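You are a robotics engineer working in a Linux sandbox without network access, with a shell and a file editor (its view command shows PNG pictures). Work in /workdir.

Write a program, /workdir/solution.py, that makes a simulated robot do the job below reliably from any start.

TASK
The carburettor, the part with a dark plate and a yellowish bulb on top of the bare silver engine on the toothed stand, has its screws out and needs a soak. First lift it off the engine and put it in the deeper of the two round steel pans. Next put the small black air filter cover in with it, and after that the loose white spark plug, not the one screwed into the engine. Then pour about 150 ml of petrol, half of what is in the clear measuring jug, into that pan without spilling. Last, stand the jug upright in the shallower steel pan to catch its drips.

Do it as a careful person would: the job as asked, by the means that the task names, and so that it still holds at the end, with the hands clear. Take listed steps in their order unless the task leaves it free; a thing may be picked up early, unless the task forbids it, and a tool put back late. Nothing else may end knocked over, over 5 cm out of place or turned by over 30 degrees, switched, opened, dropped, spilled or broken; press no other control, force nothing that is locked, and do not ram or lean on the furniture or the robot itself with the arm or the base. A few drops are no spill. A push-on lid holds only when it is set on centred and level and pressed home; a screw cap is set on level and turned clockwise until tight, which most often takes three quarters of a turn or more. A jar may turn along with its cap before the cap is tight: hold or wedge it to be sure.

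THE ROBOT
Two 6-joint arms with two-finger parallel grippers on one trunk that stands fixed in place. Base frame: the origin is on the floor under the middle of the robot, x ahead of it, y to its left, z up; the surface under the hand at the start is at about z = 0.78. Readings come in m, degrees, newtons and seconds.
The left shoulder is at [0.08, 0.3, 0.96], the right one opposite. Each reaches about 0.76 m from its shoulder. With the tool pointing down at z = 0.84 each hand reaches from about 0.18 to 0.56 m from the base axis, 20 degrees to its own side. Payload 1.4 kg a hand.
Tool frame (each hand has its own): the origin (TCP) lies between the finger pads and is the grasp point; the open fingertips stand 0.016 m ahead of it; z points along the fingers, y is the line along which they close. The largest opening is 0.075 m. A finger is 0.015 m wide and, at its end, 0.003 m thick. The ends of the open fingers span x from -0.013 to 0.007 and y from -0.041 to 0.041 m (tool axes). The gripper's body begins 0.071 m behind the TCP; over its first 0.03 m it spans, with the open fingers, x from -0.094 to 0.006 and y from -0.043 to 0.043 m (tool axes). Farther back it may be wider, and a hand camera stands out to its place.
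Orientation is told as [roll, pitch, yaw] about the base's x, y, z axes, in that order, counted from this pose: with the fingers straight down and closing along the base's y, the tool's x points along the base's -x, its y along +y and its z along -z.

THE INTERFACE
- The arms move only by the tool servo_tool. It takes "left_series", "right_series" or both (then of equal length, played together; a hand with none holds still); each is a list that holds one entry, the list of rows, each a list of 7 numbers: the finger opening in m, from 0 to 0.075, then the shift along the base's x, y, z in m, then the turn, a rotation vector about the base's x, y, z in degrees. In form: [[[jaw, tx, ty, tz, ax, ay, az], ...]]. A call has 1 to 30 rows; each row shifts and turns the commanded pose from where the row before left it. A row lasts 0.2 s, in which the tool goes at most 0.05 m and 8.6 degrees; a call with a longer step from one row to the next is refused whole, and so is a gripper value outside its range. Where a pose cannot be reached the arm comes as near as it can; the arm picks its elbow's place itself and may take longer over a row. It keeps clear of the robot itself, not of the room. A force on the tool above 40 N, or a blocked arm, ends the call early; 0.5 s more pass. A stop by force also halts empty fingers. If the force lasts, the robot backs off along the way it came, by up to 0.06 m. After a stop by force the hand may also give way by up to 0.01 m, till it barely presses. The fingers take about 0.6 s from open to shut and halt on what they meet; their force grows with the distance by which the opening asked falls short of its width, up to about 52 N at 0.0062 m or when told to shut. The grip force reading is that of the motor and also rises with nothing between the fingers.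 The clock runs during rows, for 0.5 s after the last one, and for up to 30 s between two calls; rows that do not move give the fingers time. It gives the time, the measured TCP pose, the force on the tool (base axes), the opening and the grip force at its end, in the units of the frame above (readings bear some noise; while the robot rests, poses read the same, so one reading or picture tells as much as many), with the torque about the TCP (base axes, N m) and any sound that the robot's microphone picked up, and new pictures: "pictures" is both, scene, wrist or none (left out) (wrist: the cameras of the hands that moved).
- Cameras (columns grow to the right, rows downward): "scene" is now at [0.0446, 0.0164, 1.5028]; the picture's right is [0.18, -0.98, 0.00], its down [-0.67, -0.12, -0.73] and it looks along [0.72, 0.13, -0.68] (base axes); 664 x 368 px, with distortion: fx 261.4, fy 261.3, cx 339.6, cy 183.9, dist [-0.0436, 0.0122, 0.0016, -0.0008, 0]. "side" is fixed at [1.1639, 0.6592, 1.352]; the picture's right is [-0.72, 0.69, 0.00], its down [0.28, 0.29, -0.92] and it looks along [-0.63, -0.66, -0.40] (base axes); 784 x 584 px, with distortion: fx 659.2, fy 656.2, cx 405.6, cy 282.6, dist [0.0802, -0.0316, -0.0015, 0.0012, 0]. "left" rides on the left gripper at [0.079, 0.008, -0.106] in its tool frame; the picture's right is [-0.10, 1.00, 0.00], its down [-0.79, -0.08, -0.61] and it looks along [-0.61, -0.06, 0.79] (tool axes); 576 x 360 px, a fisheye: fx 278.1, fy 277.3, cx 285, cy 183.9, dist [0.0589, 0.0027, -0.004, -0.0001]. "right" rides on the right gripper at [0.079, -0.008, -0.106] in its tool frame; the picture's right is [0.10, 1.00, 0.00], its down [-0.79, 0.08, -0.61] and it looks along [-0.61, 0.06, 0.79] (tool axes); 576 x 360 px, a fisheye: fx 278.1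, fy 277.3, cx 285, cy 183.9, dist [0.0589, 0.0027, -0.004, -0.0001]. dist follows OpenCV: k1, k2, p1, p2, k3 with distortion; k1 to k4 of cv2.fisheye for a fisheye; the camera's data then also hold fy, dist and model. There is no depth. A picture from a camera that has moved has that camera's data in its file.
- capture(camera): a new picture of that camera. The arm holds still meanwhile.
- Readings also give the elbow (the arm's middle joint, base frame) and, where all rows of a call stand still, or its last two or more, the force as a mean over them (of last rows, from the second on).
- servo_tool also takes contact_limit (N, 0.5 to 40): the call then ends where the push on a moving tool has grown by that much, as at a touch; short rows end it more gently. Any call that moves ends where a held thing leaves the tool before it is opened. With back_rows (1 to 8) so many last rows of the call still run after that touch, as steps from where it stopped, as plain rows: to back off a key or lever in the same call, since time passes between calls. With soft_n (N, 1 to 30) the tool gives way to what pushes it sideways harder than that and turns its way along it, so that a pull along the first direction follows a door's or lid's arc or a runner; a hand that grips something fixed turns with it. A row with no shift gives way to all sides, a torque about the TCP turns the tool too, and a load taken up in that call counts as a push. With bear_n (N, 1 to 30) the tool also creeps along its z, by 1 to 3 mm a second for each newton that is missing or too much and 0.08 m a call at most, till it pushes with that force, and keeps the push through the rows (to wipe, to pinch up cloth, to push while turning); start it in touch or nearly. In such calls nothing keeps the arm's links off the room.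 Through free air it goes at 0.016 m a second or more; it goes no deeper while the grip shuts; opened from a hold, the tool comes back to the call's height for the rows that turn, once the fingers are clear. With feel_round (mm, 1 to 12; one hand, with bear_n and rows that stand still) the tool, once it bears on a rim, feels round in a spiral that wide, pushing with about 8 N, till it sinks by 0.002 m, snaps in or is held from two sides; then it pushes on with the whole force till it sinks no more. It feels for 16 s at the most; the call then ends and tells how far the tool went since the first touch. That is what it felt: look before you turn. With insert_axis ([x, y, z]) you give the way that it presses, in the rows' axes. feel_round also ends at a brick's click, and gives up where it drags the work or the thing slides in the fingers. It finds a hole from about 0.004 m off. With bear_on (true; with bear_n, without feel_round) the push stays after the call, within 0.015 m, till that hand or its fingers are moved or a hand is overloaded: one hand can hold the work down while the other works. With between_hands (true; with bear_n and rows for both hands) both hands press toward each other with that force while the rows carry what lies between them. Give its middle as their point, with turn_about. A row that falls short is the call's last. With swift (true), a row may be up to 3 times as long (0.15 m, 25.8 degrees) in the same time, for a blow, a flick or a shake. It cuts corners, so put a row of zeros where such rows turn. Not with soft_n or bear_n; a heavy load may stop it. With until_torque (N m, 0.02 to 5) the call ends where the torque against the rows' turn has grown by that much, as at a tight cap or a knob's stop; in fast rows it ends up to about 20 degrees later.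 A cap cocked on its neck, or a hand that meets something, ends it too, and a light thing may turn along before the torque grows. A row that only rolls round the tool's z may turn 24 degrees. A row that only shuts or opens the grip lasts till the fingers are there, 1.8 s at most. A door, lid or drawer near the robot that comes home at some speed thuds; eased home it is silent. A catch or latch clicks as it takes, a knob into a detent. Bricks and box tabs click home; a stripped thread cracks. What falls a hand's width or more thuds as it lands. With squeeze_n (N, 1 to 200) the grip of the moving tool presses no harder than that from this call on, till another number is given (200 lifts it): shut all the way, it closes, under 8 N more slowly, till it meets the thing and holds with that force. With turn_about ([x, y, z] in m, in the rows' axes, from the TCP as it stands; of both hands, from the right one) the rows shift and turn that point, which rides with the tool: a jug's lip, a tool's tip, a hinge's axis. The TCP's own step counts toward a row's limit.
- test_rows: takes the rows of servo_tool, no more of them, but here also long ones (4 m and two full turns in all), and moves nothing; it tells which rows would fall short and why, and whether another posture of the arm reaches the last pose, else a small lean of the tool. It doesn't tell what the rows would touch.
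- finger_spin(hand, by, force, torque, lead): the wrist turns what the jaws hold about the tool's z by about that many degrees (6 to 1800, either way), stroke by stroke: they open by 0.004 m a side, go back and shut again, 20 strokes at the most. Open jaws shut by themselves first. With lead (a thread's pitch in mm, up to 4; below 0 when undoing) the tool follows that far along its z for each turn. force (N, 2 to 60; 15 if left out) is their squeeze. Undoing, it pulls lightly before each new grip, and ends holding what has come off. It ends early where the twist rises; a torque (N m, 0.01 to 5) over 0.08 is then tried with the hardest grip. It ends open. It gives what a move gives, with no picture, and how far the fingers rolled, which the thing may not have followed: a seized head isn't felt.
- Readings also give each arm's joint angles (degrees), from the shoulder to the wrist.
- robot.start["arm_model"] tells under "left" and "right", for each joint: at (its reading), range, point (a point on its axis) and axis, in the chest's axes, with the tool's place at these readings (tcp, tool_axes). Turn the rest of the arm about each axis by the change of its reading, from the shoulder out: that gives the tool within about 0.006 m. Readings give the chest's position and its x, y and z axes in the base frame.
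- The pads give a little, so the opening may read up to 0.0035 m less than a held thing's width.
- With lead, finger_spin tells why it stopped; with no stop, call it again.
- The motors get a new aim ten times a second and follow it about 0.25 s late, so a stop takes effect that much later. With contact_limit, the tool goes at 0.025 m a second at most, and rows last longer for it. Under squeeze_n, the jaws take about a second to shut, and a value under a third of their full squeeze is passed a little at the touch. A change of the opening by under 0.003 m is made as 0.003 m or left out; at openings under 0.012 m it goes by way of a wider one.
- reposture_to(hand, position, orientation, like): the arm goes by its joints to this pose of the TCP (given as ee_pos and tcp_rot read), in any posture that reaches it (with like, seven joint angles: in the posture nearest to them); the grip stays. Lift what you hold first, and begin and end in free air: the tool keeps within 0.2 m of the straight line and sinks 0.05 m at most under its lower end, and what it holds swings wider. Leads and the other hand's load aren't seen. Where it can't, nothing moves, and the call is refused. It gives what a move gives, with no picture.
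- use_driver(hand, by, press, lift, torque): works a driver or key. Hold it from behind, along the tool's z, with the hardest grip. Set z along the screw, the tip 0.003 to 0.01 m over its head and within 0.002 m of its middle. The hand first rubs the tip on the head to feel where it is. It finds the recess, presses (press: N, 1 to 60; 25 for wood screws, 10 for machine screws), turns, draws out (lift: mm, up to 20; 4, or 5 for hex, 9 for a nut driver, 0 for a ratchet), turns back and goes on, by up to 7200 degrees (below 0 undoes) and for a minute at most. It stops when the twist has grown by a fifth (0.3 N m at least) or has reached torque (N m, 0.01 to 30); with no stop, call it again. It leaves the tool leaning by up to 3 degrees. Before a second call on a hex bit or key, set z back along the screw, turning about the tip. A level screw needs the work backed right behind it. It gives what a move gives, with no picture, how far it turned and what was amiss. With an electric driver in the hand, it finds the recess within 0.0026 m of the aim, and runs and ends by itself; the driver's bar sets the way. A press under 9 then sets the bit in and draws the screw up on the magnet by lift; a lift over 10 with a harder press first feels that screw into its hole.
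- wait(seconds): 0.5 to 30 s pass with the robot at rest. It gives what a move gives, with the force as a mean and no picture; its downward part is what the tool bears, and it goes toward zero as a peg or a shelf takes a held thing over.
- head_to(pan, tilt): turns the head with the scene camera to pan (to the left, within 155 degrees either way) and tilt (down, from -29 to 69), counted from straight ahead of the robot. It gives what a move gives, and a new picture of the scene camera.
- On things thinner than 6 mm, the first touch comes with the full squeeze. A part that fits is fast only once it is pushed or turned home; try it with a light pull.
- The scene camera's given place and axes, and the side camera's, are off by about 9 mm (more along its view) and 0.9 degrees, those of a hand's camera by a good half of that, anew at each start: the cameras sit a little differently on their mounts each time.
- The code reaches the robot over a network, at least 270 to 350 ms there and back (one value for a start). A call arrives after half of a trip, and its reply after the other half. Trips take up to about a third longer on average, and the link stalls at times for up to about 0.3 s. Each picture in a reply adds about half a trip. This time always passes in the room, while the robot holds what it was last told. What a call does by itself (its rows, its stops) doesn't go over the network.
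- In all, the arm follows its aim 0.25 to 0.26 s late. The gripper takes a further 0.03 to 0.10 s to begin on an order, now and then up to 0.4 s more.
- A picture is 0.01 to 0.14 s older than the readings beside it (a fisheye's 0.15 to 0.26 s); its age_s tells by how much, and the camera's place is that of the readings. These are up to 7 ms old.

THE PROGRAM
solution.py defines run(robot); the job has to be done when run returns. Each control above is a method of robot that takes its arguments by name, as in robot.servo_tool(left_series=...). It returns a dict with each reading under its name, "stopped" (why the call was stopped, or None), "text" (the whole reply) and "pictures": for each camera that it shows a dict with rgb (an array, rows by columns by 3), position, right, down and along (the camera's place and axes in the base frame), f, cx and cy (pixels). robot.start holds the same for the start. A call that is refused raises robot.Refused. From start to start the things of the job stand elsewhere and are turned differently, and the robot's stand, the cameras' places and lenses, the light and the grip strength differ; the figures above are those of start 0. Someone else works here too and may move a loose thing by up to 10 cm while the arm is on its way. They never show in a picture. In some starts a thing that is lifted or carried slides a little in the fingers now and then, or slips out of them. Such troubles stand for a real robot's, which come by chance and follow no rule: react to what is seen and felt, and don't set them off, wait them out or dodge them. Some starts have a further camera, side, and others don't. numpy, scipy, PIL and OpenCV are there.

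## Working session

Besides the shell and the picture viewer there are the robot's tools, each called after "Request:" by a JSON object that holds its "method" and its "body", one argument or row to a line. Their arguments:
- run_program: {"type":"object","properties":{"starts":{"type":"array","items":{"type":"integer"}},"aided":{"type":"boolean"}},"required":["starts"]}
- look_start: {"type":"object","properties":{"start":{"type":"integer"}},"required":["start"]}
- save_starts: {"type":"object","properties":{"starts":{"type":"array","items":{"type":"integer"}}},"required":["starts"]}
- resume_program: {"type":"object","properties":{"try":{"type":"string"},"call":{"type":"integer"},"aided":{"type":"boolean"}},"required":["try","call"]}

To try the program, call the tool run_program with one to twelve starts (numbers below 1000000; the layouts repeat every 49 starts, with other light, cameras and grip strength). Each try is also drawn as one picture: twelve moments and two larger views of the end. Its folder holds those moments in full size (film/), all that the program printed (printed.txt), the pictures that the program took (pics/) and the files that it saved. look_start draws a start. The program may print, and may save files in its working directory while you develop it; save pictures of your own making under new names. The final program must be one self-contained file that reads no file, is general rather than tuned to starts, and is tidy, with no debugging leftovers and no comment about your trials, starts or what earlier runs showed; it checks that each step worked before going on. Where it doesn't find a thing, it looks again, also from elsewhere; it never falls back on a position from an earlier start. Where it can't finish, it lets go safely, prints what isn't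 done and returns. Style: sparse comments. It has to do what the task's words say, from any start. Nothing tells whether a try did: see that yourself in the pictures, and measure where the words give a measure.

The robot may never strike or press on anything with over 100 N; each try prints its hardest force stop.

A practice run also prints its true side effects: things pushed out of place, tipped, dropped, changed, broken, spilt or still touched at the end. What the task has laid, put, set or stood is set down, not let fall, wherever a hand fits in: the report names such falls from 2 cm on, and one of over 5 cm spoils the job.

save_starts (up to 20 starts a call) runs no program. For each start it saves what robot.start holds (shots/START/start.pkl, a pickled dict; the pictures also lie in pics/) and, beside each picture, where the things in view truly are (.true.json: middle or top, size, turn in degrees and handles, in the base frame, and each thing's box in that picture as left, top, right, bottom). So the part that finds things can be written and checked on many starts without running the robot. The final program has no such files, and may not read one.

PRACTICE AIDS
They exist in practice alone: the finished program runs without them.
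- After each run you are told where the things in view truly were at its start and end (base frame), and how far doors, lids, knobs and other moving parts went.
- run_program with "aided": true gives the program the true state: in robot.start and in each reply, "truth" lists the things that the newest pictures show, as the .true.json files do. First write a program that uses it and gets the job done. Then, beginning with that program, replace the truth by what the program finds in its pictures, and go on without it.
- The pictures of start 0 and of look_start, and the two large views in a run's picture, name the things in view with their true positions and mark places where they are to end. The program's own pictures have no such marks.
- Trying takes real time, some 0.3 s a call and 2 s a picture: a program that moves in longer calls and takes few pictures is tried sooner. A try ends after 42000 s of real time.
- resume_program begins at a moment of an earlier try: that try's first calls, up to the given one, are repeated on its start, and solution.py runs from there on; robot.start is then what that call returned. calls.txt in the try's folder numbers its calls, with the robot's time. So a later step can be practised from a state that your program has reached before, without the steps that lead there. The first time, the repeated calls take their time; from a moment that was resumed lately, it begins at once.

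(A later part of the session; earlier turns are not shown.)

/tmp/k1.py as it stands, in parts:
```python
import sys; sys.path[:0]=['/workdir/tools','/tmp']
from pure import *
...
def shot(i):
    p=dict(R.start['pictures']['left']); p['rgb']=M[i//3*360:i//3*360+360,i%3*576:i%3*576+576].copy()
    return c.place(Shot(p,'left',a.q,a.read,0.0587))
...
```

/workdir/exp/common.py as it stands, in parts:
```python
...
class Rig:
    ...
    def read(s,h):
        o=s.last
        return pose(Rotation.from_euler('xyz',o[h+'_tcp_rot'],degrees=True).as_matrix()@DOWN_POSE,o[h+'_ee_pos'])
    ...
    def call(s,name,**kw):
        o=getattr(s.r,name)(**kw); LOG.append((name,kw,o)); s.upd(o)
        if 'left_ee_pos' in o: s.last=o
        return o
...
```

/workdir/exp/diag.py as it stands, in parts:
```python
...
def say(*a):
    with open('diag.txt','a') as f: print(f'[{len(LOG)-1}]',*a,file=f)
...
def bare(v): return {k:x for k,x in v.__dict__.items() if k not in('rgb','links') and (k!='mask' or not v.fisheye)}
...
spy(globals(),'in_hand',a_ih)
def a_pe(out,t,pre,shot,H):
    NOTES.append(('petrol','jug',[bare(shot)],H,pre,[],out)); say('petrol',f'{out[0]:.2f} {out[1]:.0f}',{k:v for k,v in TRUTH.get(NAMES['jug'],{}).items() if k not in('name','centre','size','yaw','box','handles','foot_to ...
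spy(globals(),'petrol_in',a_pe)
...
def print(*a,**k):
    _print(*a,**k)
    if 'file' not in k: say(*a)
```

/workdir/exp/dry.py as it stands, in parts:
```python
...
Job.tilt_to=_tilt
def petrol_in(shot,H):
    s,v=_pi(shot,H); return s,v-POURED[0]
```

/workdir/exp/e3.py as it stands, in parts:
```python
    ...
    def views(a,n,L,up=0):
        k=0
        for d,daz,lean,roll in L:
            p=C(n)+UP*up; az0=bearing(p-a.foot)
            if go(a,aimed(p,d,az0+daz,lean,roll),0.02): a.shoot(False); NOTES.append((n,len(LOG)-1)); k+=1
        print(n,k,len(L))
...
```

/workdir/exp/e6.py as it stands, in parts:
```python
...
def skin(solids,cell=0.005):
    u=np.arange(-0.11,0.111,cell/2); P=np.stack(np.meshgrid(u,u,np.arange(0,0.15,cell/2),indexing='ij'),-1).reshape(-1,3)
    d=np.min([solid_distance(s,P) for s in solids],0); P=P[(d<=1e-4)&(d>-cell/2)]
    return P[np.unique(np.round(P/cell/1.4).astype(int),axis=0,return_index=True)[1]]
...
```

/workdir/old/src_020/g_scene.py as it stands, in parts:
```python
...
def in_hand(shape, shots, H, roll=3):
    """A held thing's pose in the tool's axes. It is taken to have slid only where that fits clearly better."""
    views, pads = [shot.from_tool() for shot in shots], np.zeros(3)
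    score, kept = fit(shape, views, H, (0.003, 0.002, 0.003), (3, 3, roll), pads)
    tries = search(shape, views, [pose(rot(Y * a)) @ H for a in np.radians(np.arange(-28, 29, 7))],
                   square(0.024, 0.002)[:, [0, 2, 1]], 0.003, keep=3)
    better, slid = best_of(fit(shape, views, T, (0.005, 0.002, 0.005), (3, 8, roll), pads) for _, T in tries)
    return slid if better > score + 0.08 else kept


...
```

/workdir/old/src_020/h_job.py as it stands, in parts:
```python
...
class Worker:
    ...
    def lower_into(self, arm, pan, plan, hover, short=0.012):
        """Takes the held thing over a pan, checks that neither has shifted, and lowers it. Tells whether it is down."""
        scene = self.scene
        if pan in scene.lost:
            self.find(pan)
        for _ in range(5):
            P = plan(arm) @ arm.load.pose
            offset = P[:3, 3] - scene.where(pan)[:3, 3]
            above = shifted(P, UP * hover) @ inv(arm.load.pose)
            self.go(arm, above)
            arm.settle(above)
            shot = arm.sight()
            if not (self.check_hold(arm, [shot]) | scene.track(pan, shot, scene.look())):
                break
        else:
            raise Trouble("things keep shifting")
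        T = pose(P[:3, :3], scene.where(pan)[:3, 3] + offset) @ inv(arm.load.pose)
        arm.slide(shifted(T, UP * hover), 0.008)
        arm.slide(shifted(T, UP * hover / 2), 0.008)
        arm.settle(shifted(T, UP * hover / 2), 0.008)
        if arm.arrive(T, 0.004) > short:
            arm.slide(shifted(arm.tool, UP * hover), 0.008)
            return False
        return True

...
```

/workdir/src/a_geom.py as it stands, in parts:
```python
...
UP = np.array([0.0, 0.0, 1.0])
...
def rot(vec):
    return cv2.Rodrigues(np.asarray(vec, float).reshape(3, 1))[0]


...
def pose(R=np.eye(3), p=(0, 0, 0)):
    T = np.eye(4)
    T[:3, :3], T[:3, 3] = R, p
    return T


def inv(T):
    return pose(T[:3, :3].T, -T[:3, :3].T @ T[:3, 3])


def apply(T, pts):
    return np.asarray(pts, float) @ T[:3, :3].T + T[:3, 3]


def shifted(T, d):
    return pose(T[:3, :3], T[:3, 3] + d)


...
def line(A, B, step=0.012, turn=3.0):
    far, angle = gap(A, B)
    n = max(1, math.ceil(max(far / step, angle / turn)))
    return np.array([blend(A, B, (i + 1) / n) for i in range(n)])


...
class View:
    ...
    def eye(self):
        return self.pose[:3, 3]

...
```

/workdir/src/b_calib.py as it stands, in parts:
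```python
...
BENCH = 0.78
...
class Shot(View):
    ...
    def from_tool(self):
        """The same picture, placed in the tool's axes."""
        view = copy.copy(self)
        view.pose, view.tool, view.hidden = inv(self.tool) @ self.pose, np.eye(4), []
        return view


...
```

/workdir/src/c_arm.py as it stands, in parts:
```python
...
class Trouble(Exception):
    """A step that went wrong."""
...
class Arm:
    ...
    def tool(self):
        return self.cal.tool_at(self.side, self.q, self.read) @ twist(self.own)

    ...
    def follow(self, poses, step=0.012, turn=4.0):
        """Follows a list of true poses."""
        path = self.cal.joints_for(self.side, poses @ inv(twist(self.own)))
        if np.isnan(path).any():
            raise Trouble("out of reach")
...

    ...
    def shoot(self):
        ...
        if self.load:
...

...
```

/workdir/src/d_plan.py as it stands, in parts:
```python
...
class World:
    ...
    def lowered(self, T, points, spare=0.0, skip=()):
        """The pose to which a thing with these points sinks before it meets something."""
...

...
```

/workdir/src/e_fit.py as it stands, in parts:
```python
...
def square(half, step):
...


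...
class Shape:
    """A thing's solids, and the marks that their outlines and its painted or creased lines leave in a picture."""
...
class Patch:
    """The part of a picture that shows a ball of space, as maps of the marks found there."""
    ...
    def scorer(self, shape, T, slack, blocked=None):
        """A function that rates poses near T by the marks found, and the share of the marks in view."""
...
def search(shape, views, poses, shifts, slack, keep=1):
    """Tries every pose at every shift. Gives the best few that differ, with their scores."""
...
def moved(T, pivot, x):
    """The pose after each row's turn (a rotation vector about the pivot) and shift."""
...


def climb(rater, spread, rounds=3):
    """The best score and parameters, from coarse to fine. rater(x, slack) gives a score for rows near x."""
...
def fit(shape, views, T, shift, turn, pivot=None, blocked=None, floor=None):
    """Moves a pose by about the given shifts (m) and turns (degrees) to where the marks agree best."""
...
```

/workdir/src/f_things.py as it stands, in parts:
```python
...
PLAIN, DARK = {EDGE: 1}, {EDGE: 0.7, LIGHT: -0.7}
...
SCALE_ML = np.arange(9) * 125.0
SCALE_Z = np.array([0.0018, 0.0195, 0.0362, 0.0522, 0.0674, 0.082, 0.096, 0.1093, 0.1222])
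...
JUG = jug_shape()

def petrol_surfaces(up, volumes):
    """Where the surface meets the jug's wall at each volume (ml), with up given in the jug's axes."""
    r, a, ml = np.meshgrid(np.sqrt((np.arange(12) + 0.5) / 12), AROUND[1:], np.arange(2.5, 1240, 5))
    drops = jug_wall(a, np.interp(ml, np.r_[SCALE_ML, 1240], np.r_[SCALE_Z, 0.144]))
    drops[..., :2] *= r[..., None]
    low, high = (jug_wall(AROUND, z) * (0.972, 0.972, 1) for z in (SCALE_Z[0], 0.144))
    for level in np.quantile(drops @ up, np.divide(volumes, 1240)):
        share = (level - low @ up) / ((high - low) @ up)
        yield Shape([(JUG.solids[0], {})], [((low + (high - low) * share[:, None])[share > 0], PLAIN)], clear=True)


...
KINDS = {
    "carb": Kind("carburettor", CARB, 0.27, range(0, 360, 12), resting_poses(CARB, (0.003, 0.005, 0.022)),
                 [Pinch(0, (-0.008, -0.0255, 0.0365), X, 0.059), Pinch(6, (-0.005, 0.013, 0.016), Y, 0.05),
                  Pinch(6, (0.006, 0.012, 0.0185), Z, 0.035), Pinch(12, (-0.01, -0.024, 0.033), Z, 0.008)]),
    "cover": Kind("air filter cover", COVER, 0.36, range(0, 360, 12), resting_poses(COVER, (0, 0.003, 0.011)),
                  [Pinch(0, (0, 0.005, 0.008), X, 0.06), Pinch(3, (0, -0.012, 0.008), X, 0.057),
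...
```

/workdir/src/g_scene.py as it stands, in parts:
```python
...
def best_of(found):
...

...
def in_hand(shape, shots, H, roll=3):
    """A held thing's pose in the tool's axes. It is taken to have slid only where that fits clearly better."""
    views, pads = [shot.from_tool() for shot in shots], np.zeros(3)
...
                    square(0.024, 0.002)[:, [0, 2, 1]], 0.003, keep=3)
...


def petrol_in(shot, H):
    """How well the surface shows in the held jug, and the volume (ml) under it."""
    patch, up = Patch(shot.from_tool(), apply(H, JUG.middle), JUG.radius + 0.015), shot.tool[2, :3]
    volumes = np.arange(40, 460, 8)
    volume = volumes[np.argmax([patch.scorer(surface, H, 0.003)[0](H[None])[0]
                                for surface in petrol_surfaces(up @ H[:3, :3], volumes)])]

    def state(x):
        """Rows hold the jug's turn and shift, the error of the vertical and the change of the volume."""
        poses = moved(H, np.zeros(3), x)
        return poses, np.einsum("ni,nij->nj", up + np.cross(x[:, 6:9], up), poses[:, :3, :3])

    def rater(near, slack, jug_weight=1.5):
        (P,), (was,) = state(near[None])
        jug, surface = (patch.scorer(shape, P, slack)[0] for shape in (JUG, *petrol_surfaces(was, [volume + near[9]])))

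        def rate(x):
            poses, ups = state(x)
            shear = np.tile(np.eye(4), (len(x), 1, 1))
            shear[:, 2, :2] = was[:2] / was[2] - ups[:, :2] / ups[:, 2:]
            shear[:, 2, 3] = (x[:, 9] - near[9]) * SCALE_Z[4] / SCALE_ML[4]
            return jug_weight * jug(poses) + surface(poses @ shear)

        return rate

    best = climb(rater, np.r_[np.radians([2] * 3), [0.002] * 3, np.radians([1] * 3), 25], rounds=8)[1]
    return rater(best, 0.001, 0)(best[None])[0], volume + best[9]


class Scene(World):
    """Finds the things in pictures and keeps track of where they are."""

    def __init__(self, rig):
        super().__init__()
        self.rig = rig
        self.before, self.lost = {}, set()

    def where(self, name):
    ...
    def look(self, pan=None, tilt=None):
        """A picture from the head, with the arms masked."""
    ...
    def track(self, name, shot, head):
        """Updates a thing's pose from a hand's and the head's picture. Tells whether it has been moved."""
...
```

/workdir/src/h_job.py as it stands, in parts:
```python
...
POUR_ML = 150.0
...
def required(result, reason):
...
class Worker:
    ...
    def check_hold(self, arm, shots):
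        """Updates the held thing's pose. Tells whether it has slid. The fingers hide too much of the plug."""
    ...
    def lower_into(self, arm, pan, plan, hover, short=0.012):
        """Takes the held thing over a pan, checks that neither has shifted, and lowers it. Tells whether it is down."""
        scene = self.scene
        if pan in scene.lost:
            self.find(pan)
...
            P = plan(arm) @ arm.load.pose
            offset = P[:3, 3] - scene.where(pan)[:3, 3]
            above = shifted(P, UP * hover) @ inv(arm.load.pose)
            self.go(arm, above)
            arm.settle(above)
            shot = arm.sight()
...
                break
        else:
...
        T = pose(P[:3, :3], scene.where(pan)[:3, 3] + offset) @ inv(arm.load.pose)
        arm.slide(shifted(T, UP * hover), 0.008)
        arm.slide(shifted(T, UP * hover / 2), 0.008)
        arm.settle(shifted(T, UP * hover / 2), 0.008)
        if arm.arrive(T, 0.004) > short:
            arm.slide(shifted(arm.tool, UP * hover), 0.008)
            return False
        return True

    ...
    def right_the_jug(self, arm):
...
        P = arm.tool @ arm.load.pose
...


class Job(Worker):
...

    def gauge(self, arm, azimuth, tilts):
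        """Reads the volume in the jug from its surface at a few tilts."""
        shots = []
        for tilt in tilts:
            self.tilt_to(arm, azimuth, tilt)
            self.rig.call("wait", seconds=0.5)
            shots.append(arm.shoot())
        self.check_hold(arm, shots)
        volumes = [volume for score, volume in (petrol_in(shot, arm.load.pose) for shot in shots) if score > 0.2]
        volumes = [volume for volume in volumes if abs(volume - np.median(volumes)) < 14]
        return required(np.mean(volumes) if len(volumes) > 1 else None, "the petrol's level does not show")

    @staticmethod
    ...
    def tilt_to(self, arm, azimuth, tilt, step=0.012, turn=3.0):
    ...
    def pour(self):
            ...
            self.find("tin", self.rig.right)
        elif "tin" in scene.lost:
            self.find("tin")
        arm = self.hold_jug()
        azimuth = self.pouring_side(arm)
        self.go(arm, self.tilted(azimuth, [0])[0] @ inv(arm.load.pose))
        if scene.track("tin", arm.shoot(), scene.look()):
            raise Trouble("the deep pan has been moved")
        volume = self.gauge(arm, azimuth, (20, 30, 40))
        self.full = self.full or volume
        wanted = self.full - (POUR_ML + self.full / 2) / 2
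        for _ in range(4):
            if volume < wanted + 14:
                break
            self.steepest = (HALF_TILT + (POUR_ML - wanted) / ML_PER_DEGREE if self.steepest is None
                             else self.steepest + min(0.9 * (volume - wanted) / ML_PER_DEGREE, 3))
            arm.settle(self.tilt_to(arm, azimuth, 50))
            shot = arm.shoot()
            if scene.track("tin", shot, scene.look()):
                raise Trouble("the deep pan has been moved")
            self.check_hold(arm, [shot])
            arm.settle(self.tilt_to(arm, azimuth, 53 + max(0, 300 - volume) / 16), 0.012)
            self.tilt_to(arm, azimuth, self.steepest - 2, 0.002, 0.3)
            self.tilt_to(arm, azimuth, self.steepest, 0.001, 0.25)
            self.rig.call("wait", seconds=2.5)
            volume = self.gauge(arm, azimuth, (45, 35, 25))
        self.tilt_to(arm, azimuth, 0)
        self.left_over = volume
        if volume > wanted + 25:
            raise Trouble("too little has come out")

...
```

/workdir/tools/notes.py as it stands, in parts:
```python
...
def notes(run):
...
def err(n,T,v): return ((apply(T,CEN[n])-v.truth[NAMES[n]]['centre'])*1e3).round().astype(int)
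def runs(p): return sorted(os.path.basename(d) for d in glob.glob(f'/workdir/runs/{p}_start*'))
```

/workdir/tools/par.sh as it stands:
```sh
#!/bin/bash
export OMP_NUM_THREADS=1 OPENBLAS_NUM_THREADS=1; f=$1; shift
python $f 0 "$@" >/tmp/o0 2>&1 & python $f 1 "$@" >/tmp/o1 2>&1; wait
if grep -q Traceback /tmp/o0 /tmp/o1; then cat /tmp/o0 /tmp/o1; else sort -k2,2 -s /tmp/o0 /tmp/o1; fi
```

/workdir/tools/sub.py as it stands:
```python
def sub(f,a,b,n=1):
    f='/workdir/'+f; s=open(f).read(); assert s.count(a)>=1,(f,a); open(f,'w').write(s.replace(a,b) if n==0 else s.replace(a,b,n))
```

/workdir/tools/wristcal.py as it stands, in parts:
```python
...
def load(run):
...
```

View /workdir/v/m.png

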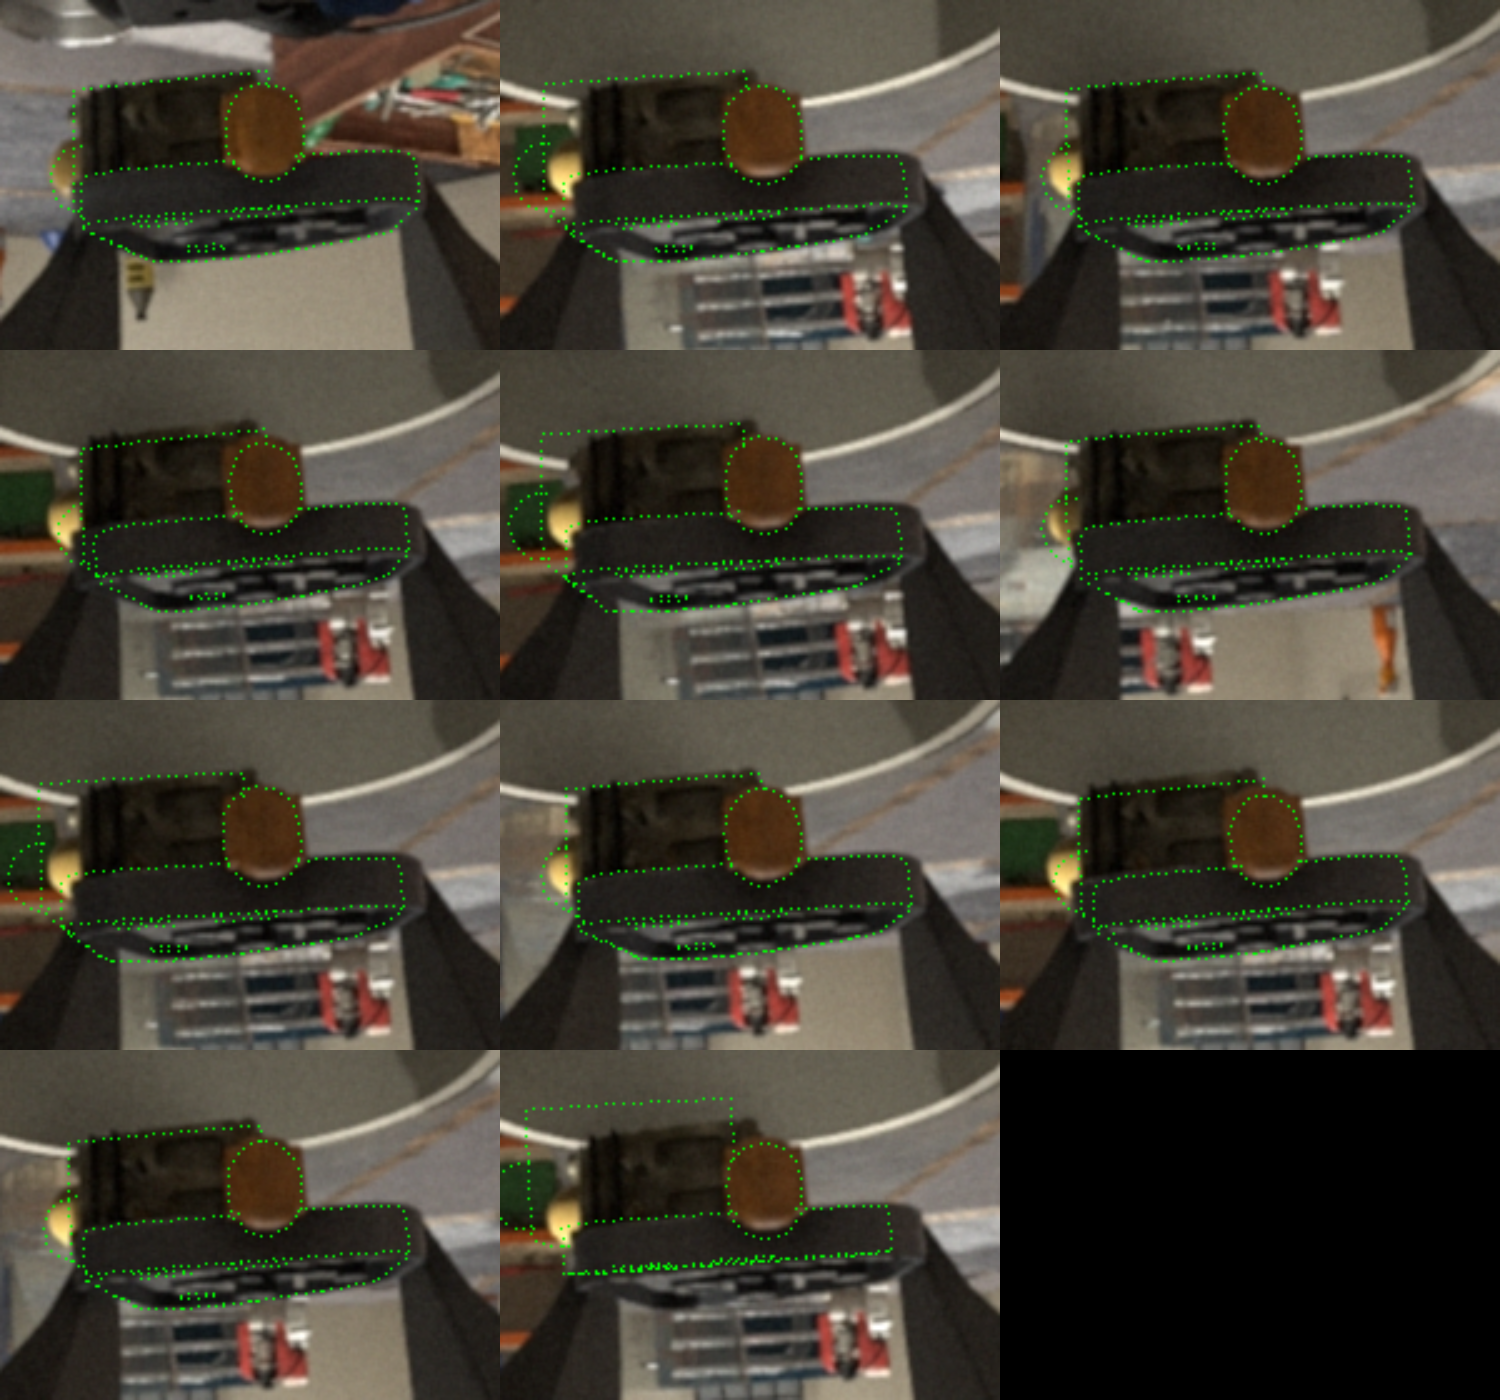

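```bash
cd /workdir; cat > /tmp/e5.py <<'EOF'
import sys; sys.path.insert(0,'/workdir/tools')
from sub import sub
sub('src/g_scene.py','''    score, kept = fit(shape, views, H, (0.003, 0.002, 0.003), (3, 3, roll), pads)
    tries = search(shape, views, [pose(rot(Y * a)) @ H for a in np.radians(np.arange(-28, 29, 7))],
                   square(0.024, 0.002)[:, [0, 2, 1]], 0.003, keep=3)
    better, slid = best_of(fit(shape, views, T, (0.005, 0.002, 0.005), (3, 8, roll), pads) for _, T in tries)
    return slid if better > score + 0.08 else kept
''','''    slides = search(shape, views, [pose(rot(Y * a)) @ H for a in np.radians(np.arange(-28, 29, 7))],
                    square(0.024, 0.002)[:, [0, 2, 1]], 0.003, keep=3)
    tries = ([(0, H, 0.0006, (0.6, 0.6, roll / 5)), (0.035, H, (0.003, 0.002, 0.003), (3, 3, roll))]
             + [(0.09, T, (0.005, 0.002, 0.005), (3, 8, roll)) for _, T in slides])
    return best_of((score - doubt, U) for doubt, *near in tries for score, U in [fit(shape, views, *near, pads)])[1]
''')
sub('src/h_job.py','''        for _ in range(5):
            P = plan(arm) @ arm.load.pose''','''        for turn in range(5):
            P = plan(arm) @ arm.load.pose''')
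sub('src/h_job.py','''            if not (self.check_hold(arm, [shot]) | scene.track(pan, shot, scene.look())):
                break
        else:
            raise Trouble("things keep shifting")
''','''            slid = self.check_hold(arm, [shot])
            if not (scene.track(pan, shot, scene.look()) or slid and turn < 3):
                break
        else:
            raise Trouble("the pan keeps shifting")
''')
sub('src/h_job.py','''        P = arm.tool @ arm.load.pose
        R = rot(np.cross(P[:3, 2], UP) / np.sinc(math.acos(min(P[2, 2], 1)) / np.pi)) @ P[:3, :3]
        upright = pose(R, np.r_[P[:2, 3], max(P[2, 3], BENCH + (0.08 if P[2, 2] < 0.99 else 0.03))])
        arm.follow(line(P, upright) @ inv(arm.load.pose))
''','''        """Turns the jug upright about its middle, clear of what is under it."""
        P = arm.tool @ arm.load.pose
        turn = np.cross(P[:3, 2], UP) / np.sinc(math.acos(min(P[2, 2], 1)) / np.pi)
        poses = moved(P, apply(P, JUG.middle), np.outer(np.linspace(0, 1, 16), np.r_[turn, 0, 0, 0]))
        for Q in poses:
            lowest = self.scene.lowered(shifted(Q, UP * 0.08), JUG.skin(0.008), 0.02, ("engine", "trunk"))
            Q[2, 3] = max(Q[2, 3], lowest[2, 3])
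        arm.follow(poses @ inv(arm.load.pose))
''')
EOF
python /tmp/e5.py; python /tmp/k1.py
cat > /tmp/k2.py <<'EOF'
import sys; sys.path[:0]=['/workdir/tools','/workdir/src']
from notes import *
for run in (runs('019')+runs('020')+runs('018'))[int(sys.argv[1])::2]:
    try: c,NN=notes(run)
    except Exception as e: print('s',run,'no log'); continue
    out=[]
    for N in NN:
        if N.what!='in_hand': continue
        v=N.views[-1]; sh=KINDS[N.name].shape
        H=in_hand(sh,N.views,N.T,0 if sh is JUG else 3)
        e=[np.linalg.norm(err(N.name,v.tool@h,v)) for h in (N.T,N.out,H)]
        out.append(f"{N.name[:2]} {e[0]:.0f}/{e[1]:.0f}/{e[2]:.0f}")
    print('s',run,' | '.join(out),flush=True)
EOF
time tools/par.sh /tmp/k2.py
```

```text
[(0.48, 1, 30), (0.5, 1, 40), (0.49, 1, 50), (0.27, 1, 60), (0.25, -1, 30), (0.21, -1, 40), (0.32, -1, 50), (0.4, -1, 60)]
0.14 0.50 0.49 moved 3.4 [ 2. -1.  3.] [-1.  4. -0.]
0.37 0.36 0.39 moved 1.0 [ 2. -1.  3.] [1. 0. 0.]
0.41 0.41 0.41 moved 0.4 [ 2. -1.  3.] [-0.  0. -0.]
0.39 0.30 0.40 moved 0.5 [ 2. -0.  3.] [-0.  0. -0.]
0.39 0.38 0.41 moved 0.5 [ 2. -0.  3.] [-0.  0. -0.]
0.45 0.44 0.45 moved 0.2 [ 2. -0.  3.] [0. 0. 0.]
0.40 0.32 0.40 moved 0.2 [ 2. -0.  3.] [-0.  0. -0.]
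0.41 0.40 0.42 moved 0.2 [ 2. -0.  3.] [ 0. -0.  0.]
0.39 0.31 0.39 moved 0.3 [ 2. -0.  3.] [-0.  0. -0.]
0.40 0.40 0.40 moved 0.3 [ 2. -0.  3.] [0. 0. 0.]
0.34 0.32 0.34 moved 0.3 [ 2. -0.  3.] [-0.  0. -0.]
Traceback (most recent call last):
  File "/tmp/k2.py", line 2, in <module>
    from notes import *
  File "/workdir/tools/notes.py", line 1, in <module>
    from data import *
  File "/workdir/tools/data.py", line 2, in <module>
    from tcal import *
  File "/workdir/tools/tcal.py", line 2, in <module>
    from dev import *
  File "/workdir/tools/dev.py", line 4, in <module>
    from mont import mont
  File "/workdir/tools/mont.py", line 3, in <module>
    d,cam,a,b=sys.argv[1],sys.argv[2],int(sys.argv[3]),int(sys.argv[4]); st=int(sys.argv[5]) if len(sys.argv)>5 else 1
                          ~~~~~~~~^^^
IndexError: list index out of range
Traceback (most recent call last):
  File "/tmp/k2.py", line 2, in <module>
    from notes import *
  File "/workdir/tools/notes.py", line 1, in <module>
    from data import *
  File "/workdir/tools/data.py", line 2, in <module>
    from tcal import *
  File "/workdir/tools/tcal.py", line 2, in <module>
    from dev import *
  File "/workdir/tools/dev.py", line 4, in <module>
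    from mont import mont
  File "/workdir/tools/mont.py", line 3, in <module>
    d,cam,a,b=sys.argv[1],sys.argv[2],int(sys.argv[3]),int(sys.argv[4]); st=int(sys.argv[5]) if len(sys.argv)>5 else 1
                          ~~~~~~~~^^^
IndexError: list index out of range
real	0m0.378s
user	0m0.627s
sys	0m0.075s
```

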